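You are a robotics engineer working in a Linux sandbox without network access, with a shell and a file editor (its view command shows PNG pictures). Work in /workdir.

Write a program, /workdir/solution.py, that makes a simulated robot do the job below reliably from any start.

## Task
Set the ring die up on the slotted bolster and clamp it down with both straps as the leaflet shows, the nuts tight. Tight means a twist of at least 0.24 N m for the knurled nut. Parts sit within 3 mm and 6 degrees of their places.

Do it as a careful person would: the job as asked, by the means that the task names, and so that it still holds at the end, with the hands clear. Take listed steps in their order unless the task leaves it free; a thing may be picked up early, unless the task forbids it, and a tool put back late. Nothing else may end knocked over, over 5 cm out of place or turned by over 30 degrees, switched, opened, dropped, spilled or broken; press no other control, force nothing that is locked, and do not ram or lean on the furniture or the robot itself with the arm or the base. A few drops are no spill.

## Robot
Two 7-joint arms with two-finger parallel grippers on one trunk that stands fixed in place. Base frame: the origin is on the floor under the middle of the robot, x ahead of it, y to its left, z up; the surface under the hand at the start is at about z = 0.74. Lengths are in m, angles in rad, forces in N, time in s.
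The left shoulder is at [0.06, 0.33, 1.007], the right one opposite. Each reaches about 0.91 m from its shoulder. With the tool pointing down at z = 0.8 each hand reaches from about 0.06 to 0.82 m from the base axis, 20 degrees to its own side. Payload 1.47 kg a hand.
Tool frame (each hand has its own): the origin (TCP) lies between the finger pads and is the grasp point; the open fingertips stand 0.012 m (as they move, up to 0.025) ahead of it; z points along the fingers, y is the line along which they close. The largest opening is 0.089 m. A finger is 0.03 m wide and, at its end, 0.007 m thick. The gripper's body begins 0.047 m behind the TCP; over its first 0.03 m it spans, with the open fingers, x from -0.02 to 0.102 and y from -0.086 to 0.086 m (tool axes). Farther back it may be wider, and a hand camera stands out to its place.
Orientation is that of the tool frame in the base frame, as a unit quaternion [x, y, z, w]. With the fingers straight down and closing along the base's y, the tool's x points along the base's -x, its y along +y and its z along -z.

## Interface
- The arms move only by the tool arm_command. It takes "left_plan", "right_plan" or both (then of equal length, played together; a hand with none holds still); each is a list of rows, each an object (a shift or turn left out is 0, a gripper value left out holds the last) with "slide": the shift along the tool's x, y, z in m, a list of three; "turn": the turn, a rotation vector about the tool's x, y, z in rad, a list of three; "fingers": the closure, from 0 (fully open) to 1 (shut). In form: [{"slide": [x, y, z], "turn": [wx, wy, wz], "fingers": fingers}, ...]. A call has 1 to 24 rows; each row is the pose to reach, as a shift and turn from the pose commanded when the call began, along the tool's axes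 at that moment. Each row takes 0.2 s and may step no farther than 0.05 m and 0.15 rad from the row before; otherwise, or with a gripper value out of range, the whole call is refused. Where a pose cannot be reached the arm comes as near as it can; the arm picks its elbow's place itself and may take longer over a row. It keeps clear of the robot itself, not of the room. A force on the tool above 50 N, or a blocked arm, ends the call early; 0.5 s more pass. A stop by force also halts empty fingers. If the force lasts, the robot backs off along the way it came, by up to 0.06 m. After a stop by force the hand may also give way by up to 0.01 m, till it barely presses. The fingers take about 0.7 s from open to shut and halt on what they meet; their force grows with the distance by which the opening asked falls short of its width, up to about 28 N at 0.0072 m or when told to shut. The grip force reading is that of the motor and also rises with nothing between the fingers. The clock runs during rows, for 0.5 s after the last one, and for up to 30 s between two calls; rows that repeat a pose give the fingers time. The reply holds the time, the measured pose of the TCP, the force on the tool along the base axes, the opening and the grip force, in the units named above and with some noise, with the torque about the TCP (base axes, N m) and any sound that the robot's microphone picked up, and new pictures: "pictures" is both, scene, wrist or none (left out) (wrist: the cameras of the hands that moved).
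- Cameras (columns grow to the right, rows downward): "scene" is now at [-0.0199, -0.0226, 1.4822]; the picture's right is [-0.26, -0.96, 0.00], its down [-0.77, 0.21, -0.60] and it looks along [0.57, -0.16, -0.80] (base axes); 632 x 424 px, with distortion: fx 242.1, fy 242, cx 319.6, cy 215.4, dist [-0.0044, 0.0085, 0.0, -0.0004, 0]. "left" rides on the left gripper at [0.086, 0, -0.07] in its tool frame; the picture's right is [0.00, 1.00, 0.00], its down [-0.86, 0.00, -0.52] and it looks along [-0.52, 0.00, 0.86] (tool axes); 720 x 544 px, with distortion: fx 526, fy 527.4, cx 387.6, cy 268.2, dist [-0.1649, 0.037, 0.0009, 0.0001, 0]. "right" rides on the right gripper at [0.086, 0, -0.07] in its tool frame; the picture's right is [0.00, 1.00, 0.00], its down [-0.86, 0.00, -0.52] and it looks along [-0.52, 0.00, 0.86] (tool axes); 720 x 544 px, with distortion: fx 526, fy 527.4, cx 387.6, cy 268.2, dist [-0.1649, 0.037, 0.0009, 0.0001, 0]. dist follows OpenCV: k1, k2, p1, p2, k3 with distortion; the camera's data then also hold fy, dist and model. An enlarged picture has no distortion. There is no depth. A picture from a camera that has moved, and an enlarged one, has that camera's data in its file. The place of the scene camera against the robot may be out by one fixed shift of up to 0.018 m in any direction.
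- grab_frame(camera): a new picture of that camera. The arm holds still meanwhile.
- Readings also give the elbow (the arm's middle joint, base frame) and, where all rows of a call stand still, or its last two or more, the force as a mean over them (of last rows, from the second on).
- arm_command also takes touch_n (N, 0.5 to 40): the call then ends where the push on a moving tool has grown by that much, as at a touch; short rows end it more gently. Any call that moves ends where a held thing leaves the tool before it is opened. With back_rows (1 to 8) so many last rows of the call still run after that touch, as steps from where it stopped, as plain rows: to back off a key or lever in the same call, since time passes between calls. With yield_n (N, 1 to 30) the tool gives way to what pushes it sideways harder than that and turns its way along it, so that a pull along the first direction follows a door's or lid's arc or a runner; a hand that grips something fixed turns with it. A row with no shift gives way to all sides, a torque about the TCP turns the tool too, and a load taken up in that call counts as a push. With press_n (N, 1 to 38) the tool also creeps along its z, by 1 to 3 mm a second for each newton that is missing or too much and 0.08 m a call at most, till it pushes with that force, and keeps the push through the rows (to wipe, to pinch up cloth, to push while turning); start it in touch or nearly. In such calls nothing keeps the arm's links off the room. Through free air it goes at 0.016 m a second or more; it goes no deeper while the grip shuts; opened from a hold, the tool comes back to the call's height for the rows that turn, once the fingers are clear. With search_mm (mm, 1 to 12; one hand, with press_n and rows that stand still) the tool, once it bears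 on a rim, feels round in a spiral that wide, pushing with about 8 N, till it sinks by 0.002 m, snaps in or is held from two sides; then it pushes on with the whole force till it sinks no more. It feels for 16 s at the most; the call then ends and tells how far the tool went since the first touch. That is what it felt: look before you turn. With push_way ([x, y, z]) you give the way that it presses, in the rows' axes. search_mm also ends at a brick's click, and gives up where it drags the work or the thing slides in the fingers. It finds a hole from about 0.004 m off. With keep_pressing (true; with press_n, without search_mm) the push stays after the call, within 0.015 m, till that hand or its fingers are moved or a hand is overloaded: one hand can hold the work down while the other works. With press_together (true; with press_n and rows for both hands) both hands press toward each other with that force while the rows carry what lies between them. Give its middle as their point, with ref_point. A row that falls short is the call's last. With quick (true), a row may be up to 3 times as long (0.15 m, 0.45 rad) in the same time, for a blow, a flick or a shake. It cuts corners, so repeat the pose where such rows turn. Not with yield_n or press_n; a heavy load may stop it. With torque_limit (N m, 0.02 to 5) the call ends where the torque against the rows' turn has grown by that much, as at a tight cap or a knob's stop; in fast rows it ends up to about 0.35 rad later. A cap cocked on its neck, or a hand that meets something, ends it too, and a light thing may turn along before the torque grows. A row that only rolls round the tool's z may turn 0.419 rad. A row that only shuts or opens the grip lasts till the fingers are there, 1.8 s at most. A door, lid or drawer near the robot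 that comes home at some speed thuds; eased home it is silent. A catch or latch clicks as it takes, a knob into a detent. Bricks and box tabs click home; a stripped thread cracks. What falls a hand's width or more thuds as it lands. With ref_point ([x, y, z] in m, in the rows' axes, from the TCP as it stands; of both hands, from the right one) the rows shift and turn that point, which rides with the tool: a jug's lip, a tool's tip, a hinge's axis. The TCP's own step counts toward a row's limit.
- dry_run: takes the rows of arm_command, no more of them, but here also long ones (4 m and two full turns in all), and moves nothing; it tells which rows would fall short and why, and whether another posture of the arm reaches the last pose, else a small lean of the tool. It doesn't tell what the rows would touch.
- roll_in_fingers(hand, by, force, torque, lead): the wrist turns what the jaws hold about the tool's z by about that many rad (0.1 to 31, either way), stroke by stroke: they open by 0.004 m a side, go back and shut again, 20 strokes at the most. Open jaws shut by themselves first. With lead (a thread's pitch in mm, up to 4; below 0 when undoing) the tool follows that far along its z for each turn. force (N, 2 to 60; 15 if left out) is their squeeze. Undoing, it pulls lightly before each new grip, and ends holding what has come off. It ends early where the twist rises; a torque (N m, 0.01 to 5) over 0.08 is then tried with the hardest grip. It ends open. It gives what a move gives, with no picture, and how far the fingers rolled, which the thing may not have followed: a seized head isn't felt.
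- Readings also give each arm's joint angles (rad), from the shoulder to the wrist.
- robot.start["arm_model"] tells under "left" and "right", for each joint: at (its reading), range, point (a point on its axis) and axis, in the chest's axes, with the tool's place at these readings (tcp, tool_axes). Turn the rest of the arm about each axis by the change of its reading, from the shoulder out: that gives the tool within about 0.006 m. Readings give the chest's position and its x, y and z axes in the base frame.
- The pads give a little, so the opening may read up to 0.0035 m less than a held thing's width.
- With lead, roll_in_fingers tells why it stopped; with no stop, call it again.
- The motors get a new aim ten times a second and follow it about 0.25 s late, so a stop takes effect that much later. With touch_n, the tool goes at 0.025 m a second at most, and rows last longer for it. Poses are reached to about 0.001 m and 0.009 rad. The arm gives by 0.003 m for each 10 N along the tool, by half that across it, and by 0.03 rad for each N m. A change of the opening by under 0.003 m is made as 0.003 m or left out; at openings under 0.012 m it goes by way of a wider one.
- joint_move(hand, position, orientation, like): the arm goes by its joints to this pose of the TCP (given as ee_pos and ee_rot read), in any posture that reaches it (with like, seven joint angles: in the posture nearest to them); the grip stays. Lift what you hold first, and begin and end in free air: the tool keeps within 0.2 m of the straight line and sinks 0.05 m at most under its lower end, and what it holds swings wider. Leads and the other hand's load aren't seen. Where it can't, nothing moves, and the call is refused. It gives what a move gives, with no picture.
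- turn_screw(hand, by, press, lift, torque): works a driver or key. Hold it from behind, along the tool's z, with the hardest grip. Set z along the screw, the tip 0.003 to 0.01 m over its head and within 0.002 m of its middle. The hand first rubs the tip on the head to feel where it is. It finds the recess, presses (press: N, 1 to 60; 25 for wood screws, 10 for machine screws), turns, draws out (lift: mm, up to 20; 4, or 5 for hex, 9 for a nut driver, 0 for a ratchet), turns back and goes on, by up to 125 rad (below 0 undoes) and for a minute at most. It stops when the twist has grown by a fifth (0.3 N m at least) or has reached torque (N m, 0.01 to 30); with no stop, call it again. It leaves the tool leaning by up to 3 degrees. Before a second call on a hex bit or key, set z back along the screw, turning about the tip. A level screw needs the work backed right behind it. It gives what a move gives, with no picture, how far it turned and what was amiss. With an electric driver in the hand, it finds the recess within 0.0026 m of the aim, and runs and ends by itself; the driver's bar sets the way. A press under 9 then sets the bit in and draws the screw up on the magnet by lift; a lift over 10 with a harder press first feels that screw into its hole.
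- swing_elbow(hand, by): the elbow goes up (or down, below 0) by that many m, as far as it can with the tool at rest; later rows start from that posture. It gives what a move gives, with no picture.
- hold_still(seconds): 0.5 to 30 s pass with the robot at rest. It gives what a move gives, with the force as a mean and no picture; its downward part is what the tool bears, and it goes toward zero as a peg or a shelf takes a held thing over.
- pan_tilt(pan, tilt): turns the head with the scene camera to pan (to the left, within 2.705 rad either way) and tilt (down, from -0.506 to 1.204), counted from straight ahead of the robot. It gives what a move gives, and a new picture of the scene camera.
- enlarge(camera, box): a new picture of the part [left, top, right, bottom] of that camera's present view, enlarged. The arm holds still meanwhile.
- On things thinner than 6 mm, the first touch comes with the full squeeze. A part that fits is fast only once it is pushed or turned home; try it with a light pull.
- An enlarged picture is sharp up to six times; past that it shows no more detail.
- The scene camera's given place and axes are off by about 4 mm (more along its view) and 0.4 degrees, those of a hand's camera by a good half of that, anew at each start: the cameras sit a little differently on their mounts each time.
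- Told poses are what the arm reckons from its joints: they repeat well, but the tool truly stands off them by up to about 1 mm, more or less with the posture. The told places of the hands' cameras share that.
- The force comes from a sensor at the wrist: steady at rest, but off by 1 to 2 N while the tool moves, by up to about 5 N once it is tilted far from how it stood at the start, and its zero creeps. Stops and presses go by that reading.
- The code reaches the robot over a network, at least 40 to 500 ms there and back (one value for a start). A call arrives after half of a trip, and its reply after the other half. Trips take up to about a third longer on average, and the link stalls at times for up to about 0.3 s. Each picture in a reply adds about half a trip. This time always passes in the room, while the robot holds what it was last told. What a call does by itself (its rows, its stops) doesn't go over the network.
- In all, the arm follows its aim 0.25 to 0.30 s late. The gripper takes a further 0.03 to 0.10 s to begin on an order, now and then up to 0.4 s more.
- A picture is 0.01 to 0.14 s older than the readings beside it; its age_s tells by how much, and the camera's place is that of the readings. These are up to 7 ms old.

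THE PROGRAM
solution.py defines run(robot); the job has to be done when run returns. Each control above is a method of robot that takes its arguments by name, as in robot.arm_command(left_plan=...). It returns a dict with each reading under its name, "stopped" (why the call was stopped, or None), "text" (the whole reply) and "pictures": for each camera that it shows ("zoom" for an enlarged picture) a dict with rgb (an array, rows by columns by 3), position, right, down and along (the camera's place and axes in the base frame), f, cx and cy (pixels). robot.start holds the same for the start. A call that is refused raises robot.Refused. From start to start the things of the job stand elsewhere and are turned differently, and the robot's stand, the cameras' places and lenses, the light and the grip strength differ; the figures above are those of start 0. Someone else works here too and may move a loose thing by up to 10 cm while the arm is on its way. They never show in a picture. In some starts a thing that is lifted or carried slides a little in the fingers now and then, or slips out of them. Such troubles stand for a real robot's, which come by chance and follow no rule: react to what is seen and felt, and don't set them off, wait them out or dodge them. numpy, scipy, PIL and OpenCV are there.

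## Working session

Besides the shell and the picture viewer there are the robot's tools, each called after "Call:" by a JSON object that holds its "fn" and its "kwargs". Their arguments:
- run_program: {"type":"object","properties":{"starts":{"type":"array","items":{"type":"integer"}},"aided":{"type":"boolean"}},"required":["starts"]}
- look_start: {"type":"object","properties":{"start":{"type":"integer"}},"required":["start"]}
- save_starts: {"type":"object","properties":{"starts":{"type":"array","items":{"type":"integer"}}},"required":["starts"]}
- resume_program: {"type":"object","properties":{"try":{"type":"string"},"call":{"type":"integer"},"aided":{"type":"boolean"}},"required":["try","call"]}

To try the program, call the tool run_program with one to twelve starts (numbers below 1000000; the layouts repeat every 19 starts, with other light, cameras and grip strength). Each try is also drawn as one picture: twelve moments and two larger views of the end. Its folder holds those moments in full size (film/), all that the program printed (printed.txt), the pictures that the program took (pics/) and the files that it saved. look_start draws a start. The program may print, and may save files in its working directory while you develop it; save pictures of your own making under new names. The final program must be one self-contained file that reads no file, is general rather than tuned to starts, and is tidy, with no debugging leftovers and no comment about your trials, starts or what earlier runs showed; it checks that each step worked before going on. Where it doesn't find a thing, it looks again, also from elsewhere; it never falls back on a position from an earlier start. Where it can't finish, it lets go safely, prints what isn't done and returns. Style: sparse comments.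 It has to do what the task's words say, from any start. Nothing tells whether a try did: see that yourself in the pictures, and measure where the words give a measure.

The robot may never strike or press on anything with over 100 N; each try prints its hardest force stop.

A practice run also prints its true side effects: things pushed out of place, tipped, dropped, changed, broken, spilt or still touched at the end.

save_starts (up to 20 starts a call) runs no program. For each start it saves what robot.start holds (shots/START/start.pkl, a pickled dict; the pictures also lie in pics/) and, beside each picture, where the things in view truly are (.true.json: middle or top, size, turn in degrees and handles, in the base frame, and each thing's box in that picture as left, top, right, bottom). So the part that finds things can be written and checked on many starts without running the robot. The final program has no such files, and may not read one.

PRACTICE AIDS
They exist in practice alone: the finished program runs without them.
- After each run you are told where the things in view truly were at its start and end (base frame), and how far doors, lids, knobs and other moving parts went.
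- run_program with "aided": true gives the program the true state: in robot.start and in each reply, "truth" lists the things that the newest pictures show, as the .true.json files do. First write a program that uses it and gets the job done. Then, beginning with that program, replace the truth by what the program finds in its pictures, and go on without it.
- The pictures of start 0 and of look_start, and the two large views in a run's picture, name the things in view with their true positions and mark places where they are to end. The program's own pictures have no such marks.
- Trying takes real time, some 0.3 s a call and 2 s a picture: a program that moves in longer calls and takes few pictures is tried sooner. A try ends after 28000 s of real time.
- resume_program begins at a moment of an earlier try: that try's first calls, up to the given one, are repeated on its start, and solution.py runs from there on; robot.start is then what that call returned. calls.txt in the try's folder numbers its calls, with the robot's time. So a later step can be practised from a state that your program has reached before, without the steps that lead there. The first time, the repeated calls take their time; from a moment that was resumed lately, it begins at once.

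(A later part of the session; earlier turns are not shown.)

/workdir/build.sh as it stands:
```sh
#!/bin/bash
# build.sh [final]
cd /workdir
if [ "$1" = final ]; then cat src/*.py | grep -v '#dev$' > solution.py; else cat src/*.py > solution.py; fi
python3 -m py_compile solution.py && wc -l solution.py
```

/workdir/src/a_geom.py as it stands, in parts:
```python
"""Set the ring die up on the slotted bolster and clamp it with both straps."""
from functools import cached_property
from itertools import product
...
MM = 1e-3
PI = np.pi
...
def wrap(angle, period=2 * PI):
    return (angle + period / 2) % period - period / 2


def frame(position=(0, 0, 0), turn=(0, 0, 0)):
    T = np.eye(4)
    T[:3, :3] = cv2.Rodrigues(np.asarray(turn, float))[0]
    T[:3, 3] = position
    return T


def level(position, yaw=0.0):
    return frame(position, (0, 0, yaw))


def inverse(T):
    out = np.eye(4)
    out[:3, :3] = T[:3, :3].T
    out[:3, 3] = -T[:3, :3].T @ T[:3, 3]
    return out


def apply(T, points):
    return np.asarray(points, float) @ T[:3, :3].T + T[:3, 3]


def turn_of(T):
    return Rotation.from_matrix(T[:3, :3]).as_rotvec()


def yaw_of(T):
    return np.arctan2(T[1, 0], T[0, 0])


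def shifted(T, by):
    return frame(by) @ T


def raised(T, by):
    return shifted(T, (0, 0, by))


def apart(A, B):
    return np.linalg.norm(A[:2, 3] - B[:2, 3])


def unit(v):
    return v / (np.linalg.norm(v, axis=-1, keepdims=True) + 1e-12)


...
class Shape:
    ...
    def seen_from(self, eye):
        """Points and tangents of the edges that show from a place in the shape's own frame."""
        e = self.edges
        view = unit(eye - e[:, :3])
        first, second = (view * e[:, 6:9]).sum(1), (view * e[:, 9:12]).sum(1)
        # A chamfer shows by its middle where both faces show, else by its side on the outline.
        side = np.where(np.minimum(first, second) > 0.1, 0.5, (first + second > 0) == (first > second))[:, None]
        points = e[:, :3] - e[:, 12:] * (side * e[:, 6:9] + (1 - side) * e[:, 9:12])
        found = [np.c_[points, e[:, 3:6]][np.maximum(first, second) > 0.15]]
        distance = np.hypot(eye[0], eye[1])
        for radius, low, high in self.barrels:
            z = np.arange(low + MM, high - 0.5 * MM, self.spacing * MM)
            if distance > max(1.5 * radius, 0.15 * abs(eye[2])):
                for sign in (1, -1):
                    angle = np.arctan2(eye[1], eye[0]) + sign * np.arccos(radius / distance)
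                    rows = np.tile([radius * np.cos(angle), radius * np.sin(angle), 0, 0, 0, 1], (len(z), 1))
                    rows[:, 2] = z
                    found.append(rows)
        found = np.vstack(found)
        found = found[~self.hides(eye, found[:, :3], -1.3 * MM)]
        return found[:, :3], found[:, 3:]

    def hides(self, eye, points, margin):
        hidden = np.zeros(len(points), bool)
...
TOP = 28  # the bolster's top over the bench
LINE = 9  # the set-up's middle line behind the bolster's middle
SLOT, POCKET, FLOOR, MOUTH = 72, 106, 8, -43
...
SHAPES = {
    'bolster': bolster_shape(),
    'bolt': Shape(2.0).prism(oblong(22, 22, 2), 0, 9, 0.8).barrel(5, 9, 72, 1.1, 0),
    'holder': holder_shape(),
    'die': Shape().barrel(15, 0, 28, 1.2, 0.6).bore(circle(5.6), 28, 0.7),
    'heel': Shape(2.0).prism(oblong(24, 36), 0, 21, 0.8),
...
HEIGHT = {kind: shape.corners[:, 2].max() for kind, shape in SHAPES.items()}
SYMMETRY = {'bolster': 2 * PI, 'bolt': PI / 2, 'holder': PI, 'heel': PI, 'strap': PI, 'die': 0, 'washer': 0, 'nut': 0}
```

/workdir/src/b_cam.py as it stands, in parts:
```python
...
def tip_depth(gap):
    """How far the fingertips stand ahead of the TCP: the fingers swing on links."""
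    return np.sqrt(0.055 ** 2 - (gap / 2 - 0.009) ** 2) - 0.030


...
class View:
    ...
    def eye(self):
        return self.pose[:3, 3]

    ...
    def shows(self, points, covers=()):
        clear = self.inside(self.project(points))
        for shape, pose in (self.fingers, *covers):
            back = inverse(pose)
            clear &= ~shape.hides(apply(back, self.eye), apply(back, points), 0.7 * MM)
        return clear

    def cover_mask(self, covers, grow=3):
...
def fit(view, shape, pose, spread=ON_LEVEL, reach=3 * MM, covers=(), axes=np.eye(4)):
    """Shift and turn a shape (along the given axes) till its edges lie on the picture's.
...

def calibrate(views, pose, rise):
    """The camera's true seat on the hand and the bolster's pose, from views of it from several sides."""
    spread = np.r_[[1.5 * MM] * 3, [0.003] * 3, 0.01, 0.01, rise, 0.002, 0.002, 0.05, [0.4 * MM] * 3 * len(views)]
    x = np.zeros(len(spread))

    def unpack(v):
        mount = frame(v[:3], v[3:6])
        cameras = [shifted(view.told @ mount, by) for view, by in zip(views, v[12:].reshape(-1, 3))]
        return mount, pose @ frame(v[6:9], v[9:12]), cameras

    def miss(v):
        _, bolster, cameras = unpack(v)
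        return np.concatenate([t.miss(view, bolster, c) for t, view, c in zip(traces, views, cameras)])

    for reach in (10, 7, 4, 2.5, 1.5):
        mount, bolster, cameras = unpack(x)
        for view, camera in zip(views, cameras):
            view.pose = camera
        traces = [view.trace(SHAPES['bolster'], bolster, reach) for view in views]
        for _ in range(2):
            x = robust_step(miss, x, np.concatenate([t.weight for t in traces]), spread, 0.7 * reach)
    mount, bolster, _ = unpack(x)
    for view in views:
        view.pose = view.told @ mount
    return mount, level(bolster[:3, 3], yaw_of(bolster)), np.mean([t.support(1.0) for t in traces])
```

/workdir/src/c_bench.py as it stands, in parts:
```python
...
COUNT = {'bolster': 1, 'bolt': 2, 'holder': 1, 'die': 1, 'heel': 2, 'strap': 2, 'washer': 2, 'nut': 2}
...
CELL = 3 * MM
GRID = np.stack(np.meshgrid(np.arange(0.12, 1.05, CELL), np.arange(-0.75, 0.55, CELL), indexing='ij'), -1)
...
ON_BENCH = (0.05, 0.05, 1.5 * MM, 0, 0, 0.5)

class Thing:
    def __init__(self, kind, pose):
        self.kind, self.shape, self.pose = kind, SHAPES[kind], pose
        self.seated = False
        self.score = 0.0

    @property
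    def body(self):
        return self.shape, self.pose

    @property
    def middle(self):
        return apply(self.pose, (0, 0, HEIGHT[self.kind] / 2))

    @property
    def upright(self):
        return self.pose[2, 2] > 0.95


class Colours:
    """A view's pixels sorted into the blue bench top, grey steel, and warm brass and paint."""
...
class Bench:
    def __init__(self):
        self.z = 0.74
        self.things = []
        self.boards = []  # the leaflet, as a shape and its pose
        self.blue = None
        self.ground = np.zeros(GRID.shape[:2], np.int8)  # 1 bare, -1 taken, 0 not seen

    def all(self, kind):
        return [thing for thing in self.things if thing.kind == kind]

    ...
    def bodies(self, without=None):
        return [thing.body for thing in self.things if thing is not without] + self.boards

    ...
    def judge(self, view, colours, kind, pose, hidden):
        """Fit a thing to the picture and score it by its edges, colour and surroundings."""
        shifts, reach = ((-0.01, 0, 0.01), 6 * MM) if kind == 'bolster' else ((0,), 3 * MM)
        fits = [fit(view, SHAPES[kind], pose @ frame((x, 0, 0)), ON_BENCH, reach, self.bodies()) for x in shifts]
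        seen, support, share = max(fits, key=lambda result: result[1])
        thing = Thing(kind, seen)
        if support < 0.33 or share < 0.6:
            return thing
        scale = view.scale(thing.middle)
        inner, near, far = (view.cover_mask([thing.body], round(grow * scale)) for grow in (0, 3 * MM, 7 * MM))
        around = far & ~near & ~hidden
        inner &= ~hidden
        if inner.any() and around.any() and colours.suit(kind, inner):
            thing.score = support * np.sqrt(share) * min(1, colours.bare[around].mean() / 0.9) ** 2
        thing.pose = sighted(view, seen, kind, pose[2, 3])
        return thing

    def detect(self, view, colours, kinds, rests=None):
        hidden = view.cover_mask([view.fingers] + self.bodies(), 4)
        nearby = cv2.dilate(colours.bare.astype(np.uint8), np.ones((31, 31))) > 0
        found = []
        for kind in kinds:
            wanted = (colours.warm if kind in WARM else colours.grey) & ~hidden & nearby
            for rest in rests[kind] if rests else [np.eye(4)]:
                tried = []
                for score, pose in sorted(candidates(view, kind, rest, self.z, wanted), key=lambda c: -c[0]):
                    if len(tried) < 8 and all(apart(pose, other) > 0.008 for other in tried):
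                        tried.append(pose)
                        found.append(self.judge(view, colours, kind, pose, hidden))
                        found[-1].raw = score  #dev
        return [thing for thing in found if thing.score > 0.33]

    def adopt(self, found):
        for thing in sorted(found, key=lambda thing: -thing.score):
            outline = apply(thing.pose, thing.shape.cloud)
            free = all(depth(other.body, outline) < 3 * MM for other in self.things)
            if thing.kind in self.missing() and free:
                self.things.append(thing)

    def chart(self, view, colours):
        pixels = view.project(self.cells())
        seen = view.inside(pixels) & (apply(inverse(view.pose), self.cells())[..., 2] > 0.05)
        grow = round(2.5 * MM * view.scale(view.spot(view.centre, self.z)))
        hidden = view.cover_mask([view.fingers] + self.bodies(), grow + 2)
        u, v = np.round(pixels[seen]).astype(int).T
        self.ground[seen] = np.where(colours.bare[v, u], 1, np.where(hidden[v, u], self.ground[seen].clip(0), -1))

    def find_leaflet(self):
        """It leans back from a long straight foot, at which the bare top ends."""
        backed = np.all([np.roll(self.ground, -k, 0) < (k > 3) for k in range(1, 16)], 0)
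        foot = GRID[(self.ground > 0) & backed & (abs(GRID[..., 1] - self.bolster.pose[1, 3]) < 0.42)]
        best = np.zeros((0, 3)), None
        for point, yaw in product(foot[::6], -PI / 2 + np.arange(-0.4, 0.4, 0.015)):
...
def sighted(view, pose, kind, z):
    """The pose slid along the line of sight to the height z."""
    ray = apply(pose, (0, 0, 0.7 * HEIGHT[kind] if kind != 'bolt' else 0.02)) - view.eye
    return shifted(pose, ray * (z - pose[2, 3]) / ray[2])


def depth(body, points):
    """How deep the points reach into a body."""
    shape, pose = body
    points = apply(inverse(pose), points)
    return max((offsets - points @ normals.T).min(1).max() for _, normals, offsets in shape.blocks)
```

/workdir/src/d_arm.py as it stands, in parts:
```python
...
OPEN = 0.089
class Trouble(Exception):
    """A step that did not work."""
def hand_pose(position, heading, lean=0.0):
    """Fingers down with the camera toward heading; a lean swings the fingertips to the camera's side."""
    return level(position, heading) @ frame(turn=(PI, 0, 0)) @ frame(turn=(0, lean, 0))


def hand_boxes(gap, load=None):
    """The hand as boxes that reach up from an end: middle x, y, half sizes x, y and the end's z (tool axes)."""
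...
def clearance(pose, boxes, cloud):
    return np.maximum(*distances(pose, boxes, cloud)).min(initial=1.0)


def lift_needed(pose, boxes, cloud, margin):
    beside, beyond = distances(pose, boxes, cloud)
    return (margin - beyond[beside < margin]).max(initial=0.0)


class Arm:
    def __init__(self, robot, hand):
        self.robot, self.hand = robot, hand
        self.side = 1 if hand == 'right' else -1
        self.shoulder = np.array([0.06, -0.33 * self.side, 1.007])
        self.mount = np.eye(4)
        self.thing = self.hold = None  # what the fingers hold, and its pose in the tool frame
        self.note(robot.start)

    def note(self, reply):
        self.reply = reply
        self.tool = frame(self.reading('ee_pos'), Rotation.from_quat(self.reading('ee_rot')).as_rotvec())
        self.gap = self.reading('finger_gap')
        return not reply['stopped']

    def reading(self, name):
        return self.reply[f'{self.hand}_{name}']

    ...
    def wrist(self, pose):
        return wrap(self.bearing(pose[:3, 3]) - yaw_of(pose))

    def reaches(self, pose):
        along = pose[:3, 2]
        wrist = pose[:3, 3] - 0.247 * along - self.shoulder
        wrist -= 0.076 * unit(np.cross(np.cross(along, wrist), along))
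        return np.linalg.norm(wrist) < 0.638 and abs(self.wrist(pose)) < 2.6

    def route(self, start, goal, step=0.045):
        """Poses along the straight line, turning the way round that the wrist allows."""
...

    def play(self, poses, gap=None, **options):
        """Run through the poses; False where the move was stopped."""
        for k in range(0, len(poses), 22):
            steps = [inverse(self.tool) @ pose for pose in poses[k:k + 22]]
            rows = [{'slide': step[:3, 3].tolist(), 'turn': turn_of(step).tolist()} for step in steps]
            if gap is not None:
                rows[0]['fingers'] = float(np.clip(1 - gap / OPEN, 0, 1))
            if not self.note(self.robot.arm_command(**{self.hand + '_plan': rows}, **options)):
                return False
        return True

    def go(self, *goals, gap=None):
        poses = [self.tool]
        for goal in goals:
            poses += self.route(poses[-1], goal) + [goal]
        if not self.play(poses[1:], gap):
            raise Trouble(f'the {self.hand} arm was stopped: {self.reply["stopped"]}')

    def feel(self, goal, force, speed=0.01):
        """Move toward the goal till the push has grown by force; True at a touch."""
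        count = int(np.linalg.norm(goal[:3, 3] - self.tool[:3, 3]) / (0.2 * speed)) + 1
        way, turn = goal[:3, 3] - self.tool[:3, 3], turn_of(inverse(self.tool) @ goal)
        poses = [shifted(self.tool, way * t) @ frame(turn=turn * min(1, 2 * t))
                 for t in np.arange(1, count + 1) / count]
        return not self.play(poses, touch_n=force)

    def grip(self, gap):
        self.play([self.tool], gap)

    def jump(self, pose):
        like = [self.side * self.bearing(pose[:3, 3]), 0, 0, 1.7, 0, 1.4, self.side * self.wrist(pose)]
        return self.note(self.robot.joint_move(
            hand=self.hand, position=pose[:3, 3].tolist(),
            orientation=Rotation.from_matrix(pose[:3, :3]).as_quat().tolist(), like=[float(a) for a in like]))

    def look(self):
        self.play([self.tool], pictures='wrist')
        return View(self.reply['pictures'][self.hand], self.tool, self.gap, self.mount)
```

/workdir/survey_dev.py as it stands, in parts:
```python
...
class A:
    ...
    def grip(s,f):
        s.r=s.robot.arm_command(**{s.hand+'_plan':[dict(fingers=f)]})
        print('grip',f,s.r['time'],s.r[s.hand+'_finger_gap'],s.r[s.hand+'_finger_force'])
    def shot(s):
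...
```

```bash
cd /workdir && python3 - <<'EOF'
s=open('src/c_bench.py').read()
s=s.replace("""        self.score = 0.0

""","""        self.score = 0.0
        self.sharpness = 0.0  # pixels a metre in the picture that gave the pose

""",1)
s=s.replace("""        self.blue = None
""","""        self.blue = None
        self.lost = []  # where things were last known that are not there any more
""")
s=s.replace("""        thing.pose = sighted(view, seen, kind, pose[2, 3])
""","""        thing.pose, thing.sharpness = sighted(view, seen, kind, pose[2, 3]), scale
""")
s=s.replace("""        return [thing for thing in found if thing.score > 0.33]

    def adopt(self, found):""","""        return found

    def adopt(self, found, least=0.5):""")
s=s.replace("""            outline = apply(thing.pose, thing.shape.cloud)
            free = all(depth(other.body, outline) < 3 * MM for other in self.things)
            if thing.kind in self.missing() and free:
                self.things.append(thing)
""","""            if thing.score > least and thing.kind in self.missing():
                cloud = apply(thing.pose, thing.shape.cloud)
                if all(depth(other.body, cloud) < 3 * MM for other in self.things):
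                    self.things.append(thing)
                    log('found', thing.kind, thing.pose[:3, 3] * 1e3, thing.pose[2, 2], thing.score) if self.lost else 0  #dev

    def forget(self, thing):
        log('lost', thing.kind, thing.pose[:3, 3] * 1e3)  #dev
        self.things.remove(thing)
        self.lost.append(thing)

    def review(self, view, held=None, wanted=None):
        \"\"\"Bring what is known up to date with a new picture.\"\"\"
        colours = Colours(view, self.blue)
        for thing in [thing for thing in self.things if thing.loose and thing is not held]:
            covers = self.bodies(thing)
            if thing is not wanted and view.shows(apply(thing.pose, thing.shape.corners), covers).mean() < 0.7:
                continue
            seen, support, _ = fit(view, thing.shape, thing.pose, ON_BENCH, 4 * MM, covers)
            seen, scale = sighted(view, seen, thing.kind, thing.pose[2, 3]), view.scale(thing.middle)
            inner = view.cover_mask([thing.body], 0) & ~view.cover_mask([view.fingers] + covers)
            gone = inner.any() and colours.bare[inner].mean() > 0.4
            log('see', thing.kind, (seen - thing.pose)[:3, 3] * 1e3, support) if thing is wanted else 0  #dev
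            if support < 0.42 and (gone or thing is wanted):
                self.forget(thing)
            elif support > 0.42 and (thing is wanted or scale > thing.sharpness):
                thing.pose, thing.sharpness = seen, scale
        self.adopt(self.detect(view, colours, self.missing(), RESTS))
        self.chart(view, colours)
""")
s=s.replace("""    @property
    def upright(self):""","""    @property
    def loose(self):
        return not self.seated and self.kind != 'bolster'

    @property
    def upright(self):""")
s=s.replace("""self.ground[seen].clip(0), -1))
""","""self.ground[seen].clip(0), -1))
        for thing in self.things:
            corners = apply(thing.pose, thing.shape.corners)
            if corners[:, 2].min() < self.z + 3 * MM:
                hull = cv2.convexHull(np.round((corners[:, 1::-1] - GRID[0, 0, ::-1]) / CELL).astype(np.int32))
                cv2.fillConvexPoly(self.ground, hull, 1)
""")
s=s.replace("""

class Thing:""","""

def resting(kind, turn):
    pose = frame(turn=turn)
    return raised(pose, -apply(pose, SHAPES[kind].corners)[:, 2].min())


RESTS = {kind: [np.eye(4)] for kind in COUNT}
for fallen, turn in (('bolt', (0, PI / 2 + 0.095, 0)), ('die', (0, PI / 2, 0)), ('nut', (0, PI / 2, 0)),
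                     ('heel', (0, PI / 2, 0)), ('heel', (PI / 2, 0, 0))):
    RESTS[fallen].append(resting(fallen, turn))


class Thing:""",1)
open('src/c_bench.py','w').write(s)

s=open('src/d_arm.py').read()
s=s.replace("""        self.note(robot.start)
""","""        self.note(robot.start)
        self.aim = self.tool  # the pose last commanded, from which rows count
""")
a=s.index("    def play(self"); b=s.index("    def jump(self")
s=s[:a]+'''    def play(self, poses, gap=None, **options):
        """Run through the poses; False where the move was stopped."""
        for k in range(0, len(poses), 22):
            steps = [inverse(self.aim) @ pose for pose in poses[k:k + 22]]
            rows = [{'slide': step[:3, 3].tolist(), 'turn': turn_of(step).tolist()} for step in steps]
            if gap is not None:
                rows[0]['fingers'] = float(np.clip(1 - gap / OPEN, 0, 1))
            if not self.note(self.robot.arm_command(**{self.hand + '_plan': rows}, **options)):
                self.aim = self.tool
                return False
            self.aim = self.aim @ steps[-1]
        return True

    def go(self, *goals, gap=None):
        """Through free air from one goal to the next."""
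        poses = [self.aim]
        for goal in goals:
            poses += self.route(poses[-1], goal) + [goal]
        if not self.play(poses[1:], gap):
            raise Trouble(f'the {self.hand} arm {self.reply["stopped"]}')
        error = inverse(self.aim) @ self.tool
        shift, turn = error[:3, 3], turn_of(error)
        share = 1 if np.linalg.norm(shift) > 1.6 * MM or np.linalg.norm(turn) > 0.012 else 0.3
        self.aim = self.aim @ frame(share * shift, share * turn)

    def feel(self, goal, force, speed, **options):
        """Move toward the goal till the push has grown by force; True at a touch."""
        start = self.aim
        way, turn = goal[:3, 3] - start[:3, 3], turn_of(inverse(start) @ goal)
        count = int(max(np.linalg.norm(way) / (0.2 * speed), np.linalg.norm(turn) / 0.05)) + 1
        poses = [shifted(start, way * t) @ frame(turn=turn * t) for t in np.arange(1, count + 1) / count]
        return not self.play(poses, touch_n=force, **options)

    def search(self, width, force):
        """Feel round on a rim for the way in."""
        self.play([self.aim] * 2, press_n=force, search_mm=width)
        self.aim = self.tool

    def grip(self, gap):
        self.play([self.aim], gap)

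    def holds(self):
        return self.thing is not None and self.reading('finger_force') > 5 and self.gap > self.width - 6 * MM

'''+s[b:]
s=s.replace("""        return self.note(self.robot.joint_move(
            hand=self.hand, position=pose[:3, 3].tolist(),
            orientation=Rotation.from_matrix(pose[:3, :3]).as_quat().tolist(), like=[float(a) for a in like]))
""","""        arrived = self.note(self.robot.joint_move(
            hand=self.hand, position=pose[:3, 3].tolist(),
            orientation=Rotation.from_matrix(pose[:3, :3]).as_quat().tolist(), like=[float(a) for a in like]))
        self.aim = pose if arrived else self.tool
""")
s=s.replace("self.play([self.tool], pictures='wrist')","self.play([self.aim], pictures='wrist')")
s=s.replace("""        self.thing = self.hold = None  # what the fingers hold, and its pose in the tool frame
""","""        self.thing = self.hold = None  # what the fingers hold, and its pose in the tool frame
        self.width = 0.0
""")
open('src/d_arm.py','w').write(s)
EOF
cat > src/e_job.py <<'EOF'


# ---------------------------------------------------------------- the job

# in mm: the width across the fingers (and the other way round), the fingertips' height over the foot,
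# and the height over its seat at which a thing meets the rim of its place
WIDTH = {'bolt': 10, 'holder': 56, 'die': 30, 'heel': 36, 'strap': 30, 'washer': 26, 'nut': 34}
CROSSWISE = {'holder': 84, 'heel': 24, 'strap': 84}
TIPS = {'bolt': 45, 'holder': 4, 'die': 20, 'heel': 7, 'strap': 2.5, 'washer': 1.7, 'nut': 4}
ENTRY = {'bolt': 20, 'holder': 12, 'die': 18, 'heel': 3, 'strap': 34, 'washer': 22, 'nut': 14}
# what goes where on the bolster, in the leaflet's order: kind, x and the foot's height (mm)
STEPS = [('bolt', SLOT, FLOOR), ('bolt', -SLOT, FLOOR), ('holder', 0, TOP), ('die', 0, TOP),
         ('heel', POCKET, TOP - 3), ('heel', -POCKET, TOP - 3), ('strap', SLOT, 46), ('strap', -SLOT, 46),
         ('washer', SLOT, 58), ('washer', -SLOT, 58), ('nut', SLOT, 66), ('nut', -SLOT, 66)]
THREAD_START, PITCH, TORQUE = 11 * MM, 1.5, 0.35
LEANS = [(0, 0, 0)] + [sign * np.array(turn) for turn in ((0, 0.2, 0), (0, 0.35, 0), (0.12, 0, 0)) for sign in (1, -1)]
HIGH = 1.07
PARKED = {'left': hand_pose((0.25, 0.5, HIGH), -PI / 2), 'right': hand_pose((0.42, -0.42, HIGH), PI / 2)}
STATIONS = [hand_pose((0.52, y, HIGH), side * PI / 2) for y, side in ((-0.42, 1), (-0.12, 1), (-0.02, -1), (-0.25, -1))]
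MORE_STATIONS = [hand_pose((x, y, 1.04), heading) for x, y, heading in (
    (0.42, -0.4, -PI / 2), (0.55, -0.45, 0), (0.55, -0.2, 0), (0.5, 0.0, 0), (0.42, 0.12, PI / 2), (0.38, -0.15, PI / 2))]

Grasp = namedtuple('Grasp', 'merit room pose width gap')


class Job:
    def __init__(self, robot):
        self.right, self.left = Arm(robot, 'right'), Arm(robot, 'left')
        self.bench = Bench()
        self.gauged = set()

    # ------------------------------------------------------------ moving and looking

    def travel(self, arm, goal, gap=None):
        """Up, across and down to the goal, clear of all that stands on the bench."""
        bench = self.bench
        cloud, boxes = np.vstack([bench.cloud(arm.thing), bench.clutter()[::3]]), arm.boxes(gap)
        floor = min(arm.aim[2, 3], goal[2, 3])
        path = [raised(pose, floor - pose[2, 3]) for pose in [arm.aim] + arm.route(arm.aim, goal, 0.012)]
        height = max(goal[2, 3], floor + max(lift_needed(pose, boxes, cloud, 12 * MM) for pose in path))
        if 'bolt' in bench.missing():
            height = max(height, bench.z + HEIGHT['bolt'] + boxes[:, 4].max() + 12 * MM)
        goal = raised(goal, lift_needed(goal, boxes, cloud, 10 * MM))
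        arm.go(raised(arm.aim, max(height - arm.aim[2, 3], 0)), raised(goal, height - goal[2, 3]), goal, gap=gap)
        if np.linalg.norm(arm.tool[:3, 3] - goal[:3, 3]) > 4 * MM:
            log('short', (arm.tool - goal)[:3, 3] * 1e3)  #dev
            arm.go(goal)

    def sight(self, arm, pose, rise, back):
        """A pose over the given one from which the camera sees its spot almost straight on."""
        above = pose @ frame((0, 0, -rise))
        aside = above @ frame((-back, 0, 0))
        return aside if arm.reaches(aside) else above

    def look(self, arm, wanted=None):
        view = arm.look()
        if arm.thing is not None:
            arm.thing.pose = arm.tool @ arm.hold
        self.bench.review(view, arm.thing, wanted)
        return view

    def survey(self):
        bench, arm, views = self.bench, self.right, []
        self.left.jump(PARKED['left'])
        for pose in STATIONS + MORE_STATIONS:
            arm.go(pose) if views else arm.jump(pose)
            views.append(arm.look())
            if len(views) >= len(STATIONS):
                bench.take_in(views)
                if bench.all('bolster'):
                    return views
        raise Trouble('the bolster was not found')

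    def find(self, kind):
        """Look round till all things of a kind are known: first where one was lost, then all over the bench."""
        bench, arm = self.bench, self.right
        places = [thing.middle[:2] for thing in bench.lost if thing.kind == kind][-1:]
        near = [hand_pose((*place, bench.z + rise), heading) @ frame((rise / 4, 0, 0)) for place in places
                for rise, turn in ((0.2, 0), (0.22, PI), (0.24, PI / 2), (0.24, -PI / 2))
                for heading in [yaw_of(arm.aim) + turn]]
        for pose in near + STATIONS + MORE_STATIONS:
            if kind not in bench.missing():
                return
            while not arm.reaches(pose) and abs(arm.wrist(pose)) < 2.6:
                pose = shifted(pose, 0.02 * unit(arm.shoulder - pose[:3, 3]) * (1, 1, 0))
            if arm.reaches(pose):
                self.travel(arm, pose, OPEN)
                self.look(arm)
        bench.adopt(bench.doubtful, 0.35)

    def gauge(self, views):
        """Find the camera's seat on the right hand by sight, and the bolster's height by touch."""
        arm, bench, bolster = self.right, self.bench, self.bench.bolster
        views = [view for view in views if view.shows(apply(bolster.pose, bolster.shape.corners)).mean() > 0.5]
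        for turn in (0, PI, PI / 2, -PI / 2):
            pose = hand_pose(apply(bolster.pose, (0, 0, 0.14)), yaw_of(bolster.pose) + turn) @ frame((-0.02, 0, 0))
            if arm.reaches(pose) and sum(view.eye[2] < 1.05 for view in views) < 2:
                self.travel(arm, pose)
                views.append(arm.look())
        _, bolster.pose, support = calibrate(views, bolster.pose, 0.01, 0.01)
        if support < 0.5:
            raise Trouble('the bolster was not made out')
        gap = 0.02
        spot = hand_pose(apply(bolster.pose, (0, -0.035, TOP * MM + tip_depth(gap))), yaw_of(arm.aim))
        self.travel(arm, raised(spot, 0.03), gap)
        arm.go(raised(spot, 8 * MM))
        if not arm.feel(raised(spot, -7 * MM), 3, 0.004):
            raise Trouble('the bolster was not felt')
        bench.z = arm.tool[2, 3] - tip_depth(arm.gap) - TOP * MM
        arm.go(raised(spot, 0.03))
        for thing in bench.things:
            thing.pose[2, 3] = bench.z
        arm.mount, bolster.pose, support = calibrate(views, bolster.pose, 0.01, 0.2 * MM)
        log('cal', bolster.pose[:3, 3] * 1e3, support, arm.mount[:3, 3] * 1e3, turn_of(arm.mount) * 1e3)  #dev

    def gauge_left(self):
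        arm, bolster = self.left, self.bench.bolster
        place = bolster.pose[:3, 3] + (0, 0, 0.17)
        pose = hand_pose(place - 0.08 * unit(place - arm.shoulder) * (1, 1, 0), PI / 2)
        while not arm.reaches(pose):
            pose = shifted(pose, (-0.005, 0.01, 0))
        self.travel(arm, pose)
        mount, _, support = calibrate([arm.look()], bolster.pose, 0.3 * MM, 0.3 * MM)
        log('cal left', support, mount[:3, 3] * 1e3, turn_of(mount) * 1e3)  #dev
        if support > 0.4:
            arm.mount = mount
        self.gauged.add(arm.hand)

    # ------------------------------------------------------------ taking things

    def grasp(self, arm, thing, any_way=False, without=None):
        """The best way to take a thing: as its step needs it or, for moving it about, in any way."""
        kind, bench = thing.kind, self.bench
        cloud = np.vstack([apply(pose, shape.cloud) for shape, pose in bench.bodies(thing)
                           if without is None or pose is not without.pose])
        cloud, clutter = (points[np.linalg.norm(points[:, :2] - thing.middle[:2], axis=1) < 0.2]
                          for points in (cloud, bench.clutter()))
        period = SYMMETRY[kind] or PI / 12
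        if any_way:
            period = PI / 2 if kind in CROSSWISE else PI / 12
        offsets = (0, 0.02, -0.02) if any_way and CROSSWISE.get(kind, 0) > 60 else (0,)
        best = Grasp(-1, -1, None, 0, 0)
        for turn, offset, lean in product(np.arange(0, 2 * PI - 0.01, period), offsets, LEANS[:7 if any_way else 1]):
            crosswise = kind in CROSSWISE and abs(np.sin(turn)) > 0.5
            width = (CROSSWISE if crosswise else WIDTH)[kind] * MM
            dip = 0.015 * abs(lean[1]) + (width / 2 + 0.012) * abs(lean[0])
            tips = (offset + 0.007 * np.sign(lean[1]), 0, -max(TIPS[kind] * MM, 1.7 * MM + dip))
            pose = hand_pose(thing.pose[:3, 3], yaw_of(thing.pose) + turn) @ frame(tips, lean)
            pose = pose @ frame((0, 0, -tip_depth(width)))
            if (crosswise and offset) or not (arm.reaches(pose) and arm.reaches(raised(pose, 0.07))):
                continue
            cost = 0.3 * MM * abs(arm.wrist(pose) - arm.wrist(arm.aim)) + 0.04 * abs(offset)
            cost += 6 * MM * (abs(lean[1]) + 4 * abs(lean[0]))
            for gap in np.minimum(width + np.array([12, 8, 5]) * MM, OPEN):
                boxes, slack = hand_boxes(gap), (gap - width) / 2
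                room = clearance(pose, boxes, cloud)
                merit = min(room, slack) + 0.1 * min(room, 0.01) - cost
                merit += 0.5 * min(max(clearance(pose, boxes, clutter), -3 * MM) - slack, 0)
                if merit > best.merit:
                    best = Grasp(merit, min(room, slack), pose, width, gap)
        return best

    def pick(self, arm, thing, any_way=False):
        grasp = self.grasp(arm, thing, any_way)
        for _ in range(3):
            self.travel(arm, self.sight(arm, grasp.pose, 0.07, 0.035), grasp.gap)
            self.look(arm, thing)
            if thing not in self.bench.things:
                raise Trouble(f'the {thing.kind} is not where it was')
            last, grasp = grasp, self.grasp(arm, thing, any_way)
            if grasp.room < 0:
                raise Trouble(f'no room for the fingers at the {thing.kind}')
            if np.linalg.norm(turn_of(inverse(last.pose) @ grasp.pose)) < 0.3 and apart(last.pose, grasp.pose) < 0.02:
                break
        above = grasp.pose @ frame((0, 0, -0.065))
        arm.go(above, gap=grasp.gap)
        if arm.feel(grasp.pose, 6, 0.02) and np.linalg.norm((arm.tool - grasp.pose)[:3, 3]) > 2 * MM:
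            raise Trouble(f'the fingers met something at the {thing.kind}')
        arm.grip(0)
        if not -5 * MM < arm.gap - grasp.width < 2 * MM:
            raise Trouble(f'the {thing.kind} is not between the fingers')
        hold = inverse(arm.tool) @ thing.pose
        if thing.kind in CROSSWISE:
            hold = hold @ level((0, 0, 0), wrap(yaw_of(arm.tool) - yaw_of(thing.pose), PI / 2))
        hold[1, 3] -= (inverse(arm.tool) @ np.append(thing.pose[:3, 3] + (0, 0, TIPS[thing.kind] * MM), 1))[1]
        seen, support = self.in_hand(arm, arm.look(), thing, hold)
        log('hold', thing.kind, 'room', grasp.room * 1e3, 'gap', arm.gap * 1e3, arm.reading('finger_force'), hold[:3, 3] * 1e3, 'seen', (seen - hold)[:3, 3] * 1e3, turn_of(seen @ inverse(hold)) * 1e3, support)  #dev
        if support < 0.4 or np.linalg.norm((seen - hold)[:3, 3]) > 2.5 * MM:
            raise Trouble(f'the {thing.kind} is not held as planned')
        if thing.kind == 'bolt':
            hold[:3, :3] = seen[:3, :3]
        arm.thing, arm.hold, arm.seen, arm.width = thing, hold, seen, arm.gap

    def in_hand(self, arm, view, thing, hold):
        spread = (3 * MM, 0.5 * MM, 0, 0, 0, 0.1 if thing.kind == 'bolt' else 0.002)
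        seen, support, _ = fit(view, thing.shape, arm.tool @ hold, spread, 2 * MM, axes=arm.tool)
        return inverse(arm.tool) @ seen, support

    def release(self, arm):
        thing = arm.thing
        thing.pose, thing.sharpness = arm.tool @ arm.hold, 0.0
        arm.play([arm.tool], min(arm.gap + 0.01, OPEN))
        arm.thing = None
        arm.go(arm.aim @ frame((0, 0, -0.07)))
        return thing

    def free_spot(self, arm):
        """The tool pose that stands the held thing on bare bench, with room round it for the right hand."""
        bench, thing = self.bench, arm.thing
        free = (bench.ground > 0).astype(np.uint8)
        index = np.round((bench.cloud(thing)[:, :2] - GRID[0, 0]) / CELL).astype(int)
        free[tuple(np.clip(index, 0, np.array(free.shape) - 1).T)] = 0
        room = cv2.distanceTransform(free, cv2.DIST_L2, 5) * CELL
        need = np.linalg.norm(thing.shape.corners[:, :2], axis=1).max() + 0.035
        merit = 10 * np.minimum(room, need) - np.linalg.norm(GRID - arm.tool[:2, 3], axis=2)
        for hand in (arm, self.right):
            reach = np.linalg.norm(GRID - hand.shoulder[:2], axis=2)
            merit[(reach > 0.66) | (reach < 0.25)] = -1
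        place = GRID[np.unravel_index(merit.argmax(), merit.shape)]
        hold = inverse(arm.hold)
        poses = [level((*place, bench.z), yaw) @ hold for yaw in np.arange(24) * PI / 12]
        cloud = bench.cloud(thing)
        return min(poses, key=lambda pose: abs(arm.wrist(pose) - arm.wrist(arm.aim)) + 10 * (not arm.reaches(pose))
                   + 5 * (clearance(pose, arm.boxes(arm.gap + 0.01), cloud) < 8 * MM))

    def put_down(self, arm):
        for _ in range(3):
            goal = self.free_spot(arm)
            self.travel(arm, self.sight(arm, goal, 0.07, 0.035))
            self.look(arm)
            if clearance(goal, arm.boxes(arm.gap + 0.01), self.bench.cloud(arm.thing)) > 5 * MM:
                break
        self.travel(arm, raised(goal, 0.04))
        arm.feel(raised(goal, -8 * MM), 4, 0.01)
        log('put down', (arm.tool - goal)[:3, 3] * 1e3)  #dev
        thing = self.release(arm)
        thing.pose = level((*thing.pose[:2, 3], self.bench.z), yaw_of(thing.pose))
        self.look(arm, thing)

    def relay(self, thing):
        """Move a thing to a free spot with whichever hand takes it best; False where neither can."""
        ways = [(self.grasp(arm, thing, True), arm) for arm in (self.right, self.left)]
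        grasp, arm = max(ways, key=lambda way: way[0].merit - 1.5 * MM * (way[1] is self.left))
        log('relay', thing.kind, arm.hand, grasp.room * 1e3)  #dev
        if grasp.room < 1 * MM:
            return False
        if arm is self.left:
            self.travel(self.right, PARKED['right'])
            if arm.hand not in self.gauged:
                self.gauge_left()
        self.pick(arm, thing, True)
        self.put_down(arm)
        if arm is self.left:
            self.travel(arm, PARKED['left'])
        return True

    def fetch(self, kind):
        """Take a loose thing of that kind in the right hand, moving it or its neighbours first where need be."""
        bench, arm = self.bench, self.right
        for _ in range(4):
            for missing in bench.missing():
                if missing in (kind, 'bolt'):
                    self.find(missing)
            things = [thing for thing in bench.all(kind) if thing.loose]
            if not things:
                raise Trouble(f'no {kind} was found')
            grasp, thing = max(((self.grasp(arm, thing), thing) for thing in things), key=lambda way: way[0].merit)
            if not thing.upright:
                raise Fatal(f'the {kind} has fallen over')
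            if grasp.room > 2 * MM:
                return self.pick(arm, thing)
            neighbours = [other for other in bench.things if other.loose and other is not thing
                          and apart(other.pose, thing.pose) < 0.12]
            neighbours.sort(key=lambda other: -max(self.grasp(hand, thing, True, other).merit
                                                   for hand in (arm, self.left)))
            if not any(self.relay(other) for other in [thing] + neighbours):
                break
        raise Trouble(f'the {kind} cannot be taken')

    # ------------------------------------------------------------ setting things in

    def goal(self, arm, seat):
        """The tool pose that puts the held thing on that seat, with the least turn of the wrist."""
        period = SYMMETRY[arm.thing.kind]
        turns = np.arange(0, 2 * PI - 0.01, period) if period else yaw_of(arm.hold) + np.arange(4) * PI / 2
        poses = [seat @ level((0, 0, 0), turn) @ inverse(arm.hold) for turn in turns]
        boards = np.vstack([np.zeros((0, 3))] + [apply(pose, shape.cloud) for shape, pose in self.bench.boards])
        return min(poses, key=lambda pose: abs(arm.wrist(pose) - arm.wrist(arm.aim)) + 10 * (not arm.reaches(pose))
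                   + 3 * (abs(arm.wrist(pose)) > 2.3) + 5 * (clearance(pose, arm.boxes(), boards) < 0.02))

    def locate(self, view, kind, local):
        """The seat's pose as this picture has it: on the bolster, or on the part that guides the thing."""
        bench, bolster = self.bench, self.bench.bolster
        spread = (2 * MM, 2 * MM, 0.3 * MM, 0, 0, 0.005)
        seen, support, _ = fit(view, bolster.shape, bolster.pose, spread, 2 * MM, bench.bodies(bolster))
        if support < 0.5:
            raise Trouble('the bolster is not where it was')
        bolster.pose = sighted(view, seen, 'bolster', bench.z)
        seat = bolster.pose @ local
        guides = bench.all('holder') if kind == 'die' else bench.all('bolt') if kind in ON_BOLT else []
        for guide in [guide for guide in guides if apart(guide.pose, seat) < 0.01]:
            seen, support, _ = fit(view, guide.shape, guide.pose, spread, 2 * MM, bench.bodies(guide))
            log(' guide', apply(inverse(bolster.pose), seen[:3, 3]) * 1e3, support)  #dev
            if support > 0.45 and apart(seen, seat) < 2.5 * MM:
                guide.pose[:2, 3] = seat[:2, 3] = seen[:2, 3]
        return seat

    def insert(self, arm, local):
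        thing = arm.thing
        kind, entry = thing.kind, ENTRY[thing.kind] * MM
        rise = max(entry + 0.03, 0.095 - local[2, 3])
        self.travel(arm, self.sight(arm, self.goal(arm, self.bench.bolster.pose @ local), rise, 0.045))
        view = self.look(arm)
        seen, support = self.in_hand(arm, view, thing, arm.seen)
        log(' carry', (seen - arm.seen)[:3, 3] * 1e3, turn_of(seen @ inverse(arm.seen)) * 1e3, support, arm.gap * 1e3)  #dev
        if not arm.holds() or support < 0.4 or np.linalg.norm((seen - arm.seen)[:3, 3]) > 1.2 * MM:
            raise Trouble(f'the {kind} has moved in the fingers')
        goal = self.goal(arm, self.locate(view, kind, local))
        arm.go(raised(goal, arm.aim[2, 3] - goal[2, 3]), raised(goal, entry + 5 * MM))
        near = (inverse(goal) @ arm.tool)[:2, 3]  #dev
        arm.feel(raised(goal, -3 * MM), 5, 0.008)
        allowed = THREAD_START if kind == 'nut' else 1.5 * MM
        log(' down', near * 1e3, (inverse(goal) @ arm.tool)[:3, 3] * 1e3, arm.reading('force'))  #dev
        if arm.tool[2, 3] - goal[2, 3] > allowed and arm.holds():
            arm.search(3, 9)
            log(' search', (inverse(goal) @ arm.tool)[:3, 3] * 1e3, arm.reading('force'), arm.gap * 1e3, (arm.reply['stopped'] or '')[30:75])  #dev
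        if arm.tool[2, 3] - goal[2, 3] > allowed or not arm.holds():
            raise Trouble(f'the {kind} did not go in')

    def slide(self, arm, seat):
        """Draw the held bolt along its slot to the end."""
        along = seat[:3, 1]
        for _ in range(4):
            rest = (seat - arm.tool @ arm.hold)[:3, 3] @ along
            if rest < 0.8 * MM:
                break
            arm.go(shifted(raised(arm.tool, 0.4 * MM), -MM * along))
            arm.feel(shifted(arm.aim, (rest + 4 * MM) * along), 6, 0.015)
            log(' slid', (inverse(seat) @ arm.tool @ arm.hold)[:3, 3] * 1e3, arm.reading('force'))  #dev

    def tighten(self, arm):
        """Run the nut down its thread till the twist asked for is reached."""
        for _ in range(5):
            arm.note(arm.robot.roll_in_fingers(hand=arm.hand, by=31, lead=PITCH, torque=TORQUE))
            arm.aim = arm.tool
            log(' roll', (arm.tool @ arm.hold)[2, 3] * 1e3 - self.bench.z * 1e3, arm.reply.get('fingers rolled'), arm.reply['stopped'])  #dev
            if arm.reply['stopped']:
                return 'torque asked' in arm.reply['stopped']
        return False

    def sits(self, view, thing, seat):
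        """Whether the picture shows the thing on its seat."""
        period = SYMMETRY[thing.kind]
        spread = (3 * MM, 3 * MM, 0, 0, 0, 0.1 if period else 0)
        seen, support, _ = fit(view, thing.shape, seat, spread, 3 * MM, self.bench.bodies(thing))
        askew = abs(wrap(yaw_of(seen) - yaw_of(seat)))
        log(' sits', thing.kind, (inverse(seat) @ seen)[:2, 3] * 1e3, np.degrees(askew), support)  #dev
        if support < 0.4 or apart(seen, seat) > 2.3 * MM or askew > np.radians(4.5):
            return False
        thing.pose = seen
        return True

    def set_up(self, kind, x, z):
        arm, bolster = self.right, self.bench.bolster
        local = frame(np.array([x, LINE, z]) * MM)
        self.fetch(kind)
        self.insert(arm, shifted(local, (0, (MOUTH - 1 - LINE) * MM, 0)) if kind == 'bolt' else local)
        if kind == 'bolt':
            self.slide(arm, bolster.pose @ local)
        tight = kind != 'nut' or self.tighten(arm)
        thing = self.release(arm)
        thing.seated = True
        if not (self.sits(self.look(arm), thing, bolster.pose @ local) and tight):
            raise Fatal(f'the {kind} does not sit right')

    def recover(self):
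        """Get both hands empty and clear after a step that went wrong."""
        for arm in (self.left, self.right):
            if arm.holds():
                arm.feel(raised(arm.aim, 0.045), 20, 0.025)
                self.put_down(arm)
            elif arm.tool[2, 3] < self.bench.z + 0.2:
                if arm.thing is not None:
                    arm.thing.pose = arm.tool @ arm.hold
                    self.bench.forget(arm.thing)
                    arm.thing = None
                arm.grip(min(arm.gap + 0.012, OPEN) if arm.gap > 3 * MM else 0.03)
                arm.go(arm.aim @ frame((0, 0, -0.07)))
                self.look(arm)
            if arm is self.left and apart(arm.tool, PARKED['left']) > 0.02:
                self.travel(arm, PARKED['left'])

    def persist(self, step, *details):
        for attempt in range(10):
            try:
                if attempt:
                    self.recover()
                return step(*details)
            except Trouble as trouble:
                log('TROUBLE', trouble)  #dev
                last = trouble
        raise last

    def work(self):
        self.gauge(self.survey())
        for step in STEPS:
            self.persist(self.set_up, *step)
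        self.travel(self.right, PARKED['right'])
        log('DONE')  #dev


ON_BOLT = ('strap', 'washer', 'nut')


class Fatal(Exception):
    pass


def run(robot):
    try:
        Job(robot).work()
    except (Trouble, Fatal) as trouble:
        print('Not done:', trouble)
EOF
python3 - <<'EOF'
s=open('/workdir/src/a_geom.py').read()
s=s.replace("from functools import","from collections import namedtuple\nfrom functools import")
open('/workdir/src/a_geom.py','w').write(s)
s=open('/workdir/src/b_cam.py').read()
s=s.replace("def calibrate(views, pose, rise):","def calibrate(views, pose, shift, rise):")
s=s.replace("0.01, 0.01, rise, 0.002, 0.002, 0.05,","shift, shift, rise, 0.002, 0.002, 5 * shift,")
open('/workdir/src/b_cam.py','w').write(s)
s=open('/workdir/src/c_bench.py').read()
s=s.replace("""    def review(self, view,""","""    def take_in(self, views):
        \"\"\"Make out the bench from scratch, from pictures that overlap.\"\"\"
        self.blue = np.median([Colours(view, None).blue for view in views])
        colours = [Colours(view, self.blue) for view in views]
        self.things = []
        for kinds in (['bolster'], [kind for kind in COUNT if kind != 'bolster']):
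            self.adopt([thing for pair in zip(views, colours) for thing in self.detect(*pair, kinds)])
        for pair in zip(views, colours):
            self.chart(*pair)
        if self.all('bolster'):
            self.find_leaflet()
            for pair in zip(views, colours):
                self.chart(*pair)

    def review(self, view,""")
s=s.replace("""            if thing.score > least and thing.kind in self.missing():
""","""            if 0.35 < thing.score <= least:
                self.doubtful.append(thing)
            elif thing.score > least and thing.kind in self.missing():
""")
s=s.replace("""        self.lost = []""","""        self.doubtful = []  # matches too weak to be trusted while there is more to look at
        self.lost = []""")
s=s.replace("""        self.things.remove(thing)
        self.lost.append(thing)
""","""        self.things.remove(thing)
        self.lost.append(thing)
        self.doubtful = []
""")
open('/workdir/src/c_bench.py','w').write(s)
EOF
cat > src/z_dev.py <<'EOF'


import pickle, time as _time, builtins as _b
np.set_printoptions(suppress=True, linewidth=200)
_calls = [0, 0]
_log = []
def log(*items):
    out = ' '.join(str(np.round(np.asarray(i, float), 1)) if isinstance(i, (np.ndarray, list)) else '%.2f' % i if isinstance(i, (float, np.floating)) else str(i) for i in items)
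    _log.append(f'{_calls[0]} p{_calls[1]} {out}')
    try:
        open('log.txt', 'w').write('\n'.join(_log) + '\n')
    except OSError:
        pass
    if out.startswith(('TROUBLE', 'DONE')):
        print(_log[-1][:110])
class _Robot:
    def __init__(self, robot):
        self._r, self.start, self.Refused = robot, robot.start, robot.Refused
    def __getattr__(self, name):
        f = getattr(self._r, name)
        def g(*a, **k):
            _calls[0] += 1
            r = f(*a, **k)
            _calls[1] += len(r.get('pictures') or {})
            return r
        return g
_run = run
def run(robot):
    t = _time.time()
    _run(_Robot(robot))
    log('real time', _time.time() - t)
EOF
./build.sh
```

```text
1304 solution.py
```

Call:
{"fn": "run_program", "kwargs": {"starts": [1]}}

```text
start 1: the program ran to its end; ended at 891 s after 230 calls; force stops 0; side effects: none; picture: runs/015_start1/film.png
truly, at the start (base frame, m): die holder middle [0.383, -0.45, 0.749], turned 107.0 degrees; ring die middle [0.485, -0.356, 0.754], turned -162.0 degrees; tee bolt middle [0.67, -0.168, 0.776], turned 93.0 degrees; heel block middle [0.442, -0.219, 0.75], turned 33.0 degrees; clamp strap middle [0.367, 0.006, 0.746], turned -116.0 degrees; tee bolt middle [0.504, -0.53, 0.776], turned -141.0 degrees; heel block middle [0.515, -0.463, 0.75], turned -93.0 degrees; clamp strap middle [0.609, -0.333, 0.746], turned 171.0 degrees; thick washer middle [0.369, -0.221, 0.744], turned 176.0 degrees; knurled nut middle [0.636, 0.049, 0.749], turned -120.0 degrees; knurled nut middle [0.67, -0.254, 0.749], turned 100.0 degrees; slotted bolster middle [0.539, -0.16, 0.76], turned -90.0 degrees; clip carton middle [0.418, 0.22, 0.749], turned 0.0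 degrees; tag carton middle [0.528, 0.22, 0.749], turned 0.0 degrees; ear defenders middle [0.1, -0.85, 1.001], turned 170.0 degrees; leaflet middle [0.821, -0.149, 0.873], turned -88.0 degrees
truly, at the end (base frame, m): die holder middle [0.548, -0.16, 0.777], turned 90.0 degrees; ring die middle [0.549, -0.161, 0.782], turned -133.0 degrees; tee bolt middle [0.545, -0.088, 0.785], turned 87.0 degrees; heel block middle [0.549, -0.054, 0.775], turned 90.0 degrees; clamp strap middle [0.546, -0.232, 0.792], turned -90.0 degrees; thick washer middle [0.545, -0.088, 0.802], turned 168.0 degrees; clamp strap middle [0.545, -0.087, 0.792], turned -90.0 degrees; thick washer middle [0.547, -0.232, 0.802], turned 178.0 degrees; knurled nut middle [0.547, -0.232, 0.815], turned 143.0 degrees; knurled nut middle [0.545, -0.088, 0.815], turned 110.0 degrees; slotted bolster middle [0.539, -0.16, 0.76], turned -90.0 degrees; leaflet middle [0.821, -0.149, 0.873], turned -88.0 degrees; tag carton middle [0.528, 0.22, 0.749], turned 0.0 degrees; brown mailer front wall middle [0.371, 0.49, 0.741], turned to 0.0 degrees (shut 90.0, open 0.0); brown mailer left front ear middle [0.372, 0.611, 0.741], turned to -0.0 degrees (shut 90.0, open 0.0); clip carton middle [0.418, 0.22, 0.749], turned 0.0 degrees
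truly, parts that move: brown mailer front wall turns from 90 (shut) to 0 (open) degrees: 0 at the start, 0 to 0 on the way, 0 at the end; brown mailer left front ear turns from 90 (shut) to 0 (open) degrees: -0 at the start, -0 to -0 on the way, -0 at the end; brown mailer right front ear turns from 90 (shut) to 0 (open) degrees: -0 at the start, -0 to -0 on the way, -0 at the end; brown mailer left outer wall turns from 90 (shut) to 0 (open) degrees: -0 at the start, -0 to -0 on the way, -0 at the end; brown mailer right inner wall turns from 90 (shut) to 0 (open) degrees: 0 at the start, 0 to 0 on the way, 0 at the end; brown mailer right outer wall turns from 90 (shut) to 0 (open) degrees: -0 at the start, -0 to -0 on the way, -0 at the end; brown mailer right lid wing turns from 90 (shut) to 0 (open) degrees: 0 at the start, 0 to 0 on the way, 0 at the end; brown mailer right back ear turns from 90 (shut) to 0 (open) degrees: 0 at the start, 0 to 0 on the way, 0 at the end
36 p11 TROUBLE the bolt is not where it was
78 p23 TROUBLE the die did not go in
127 p38 TROUBLE the strap is not where it was
Not done: the nut does not sit right
```

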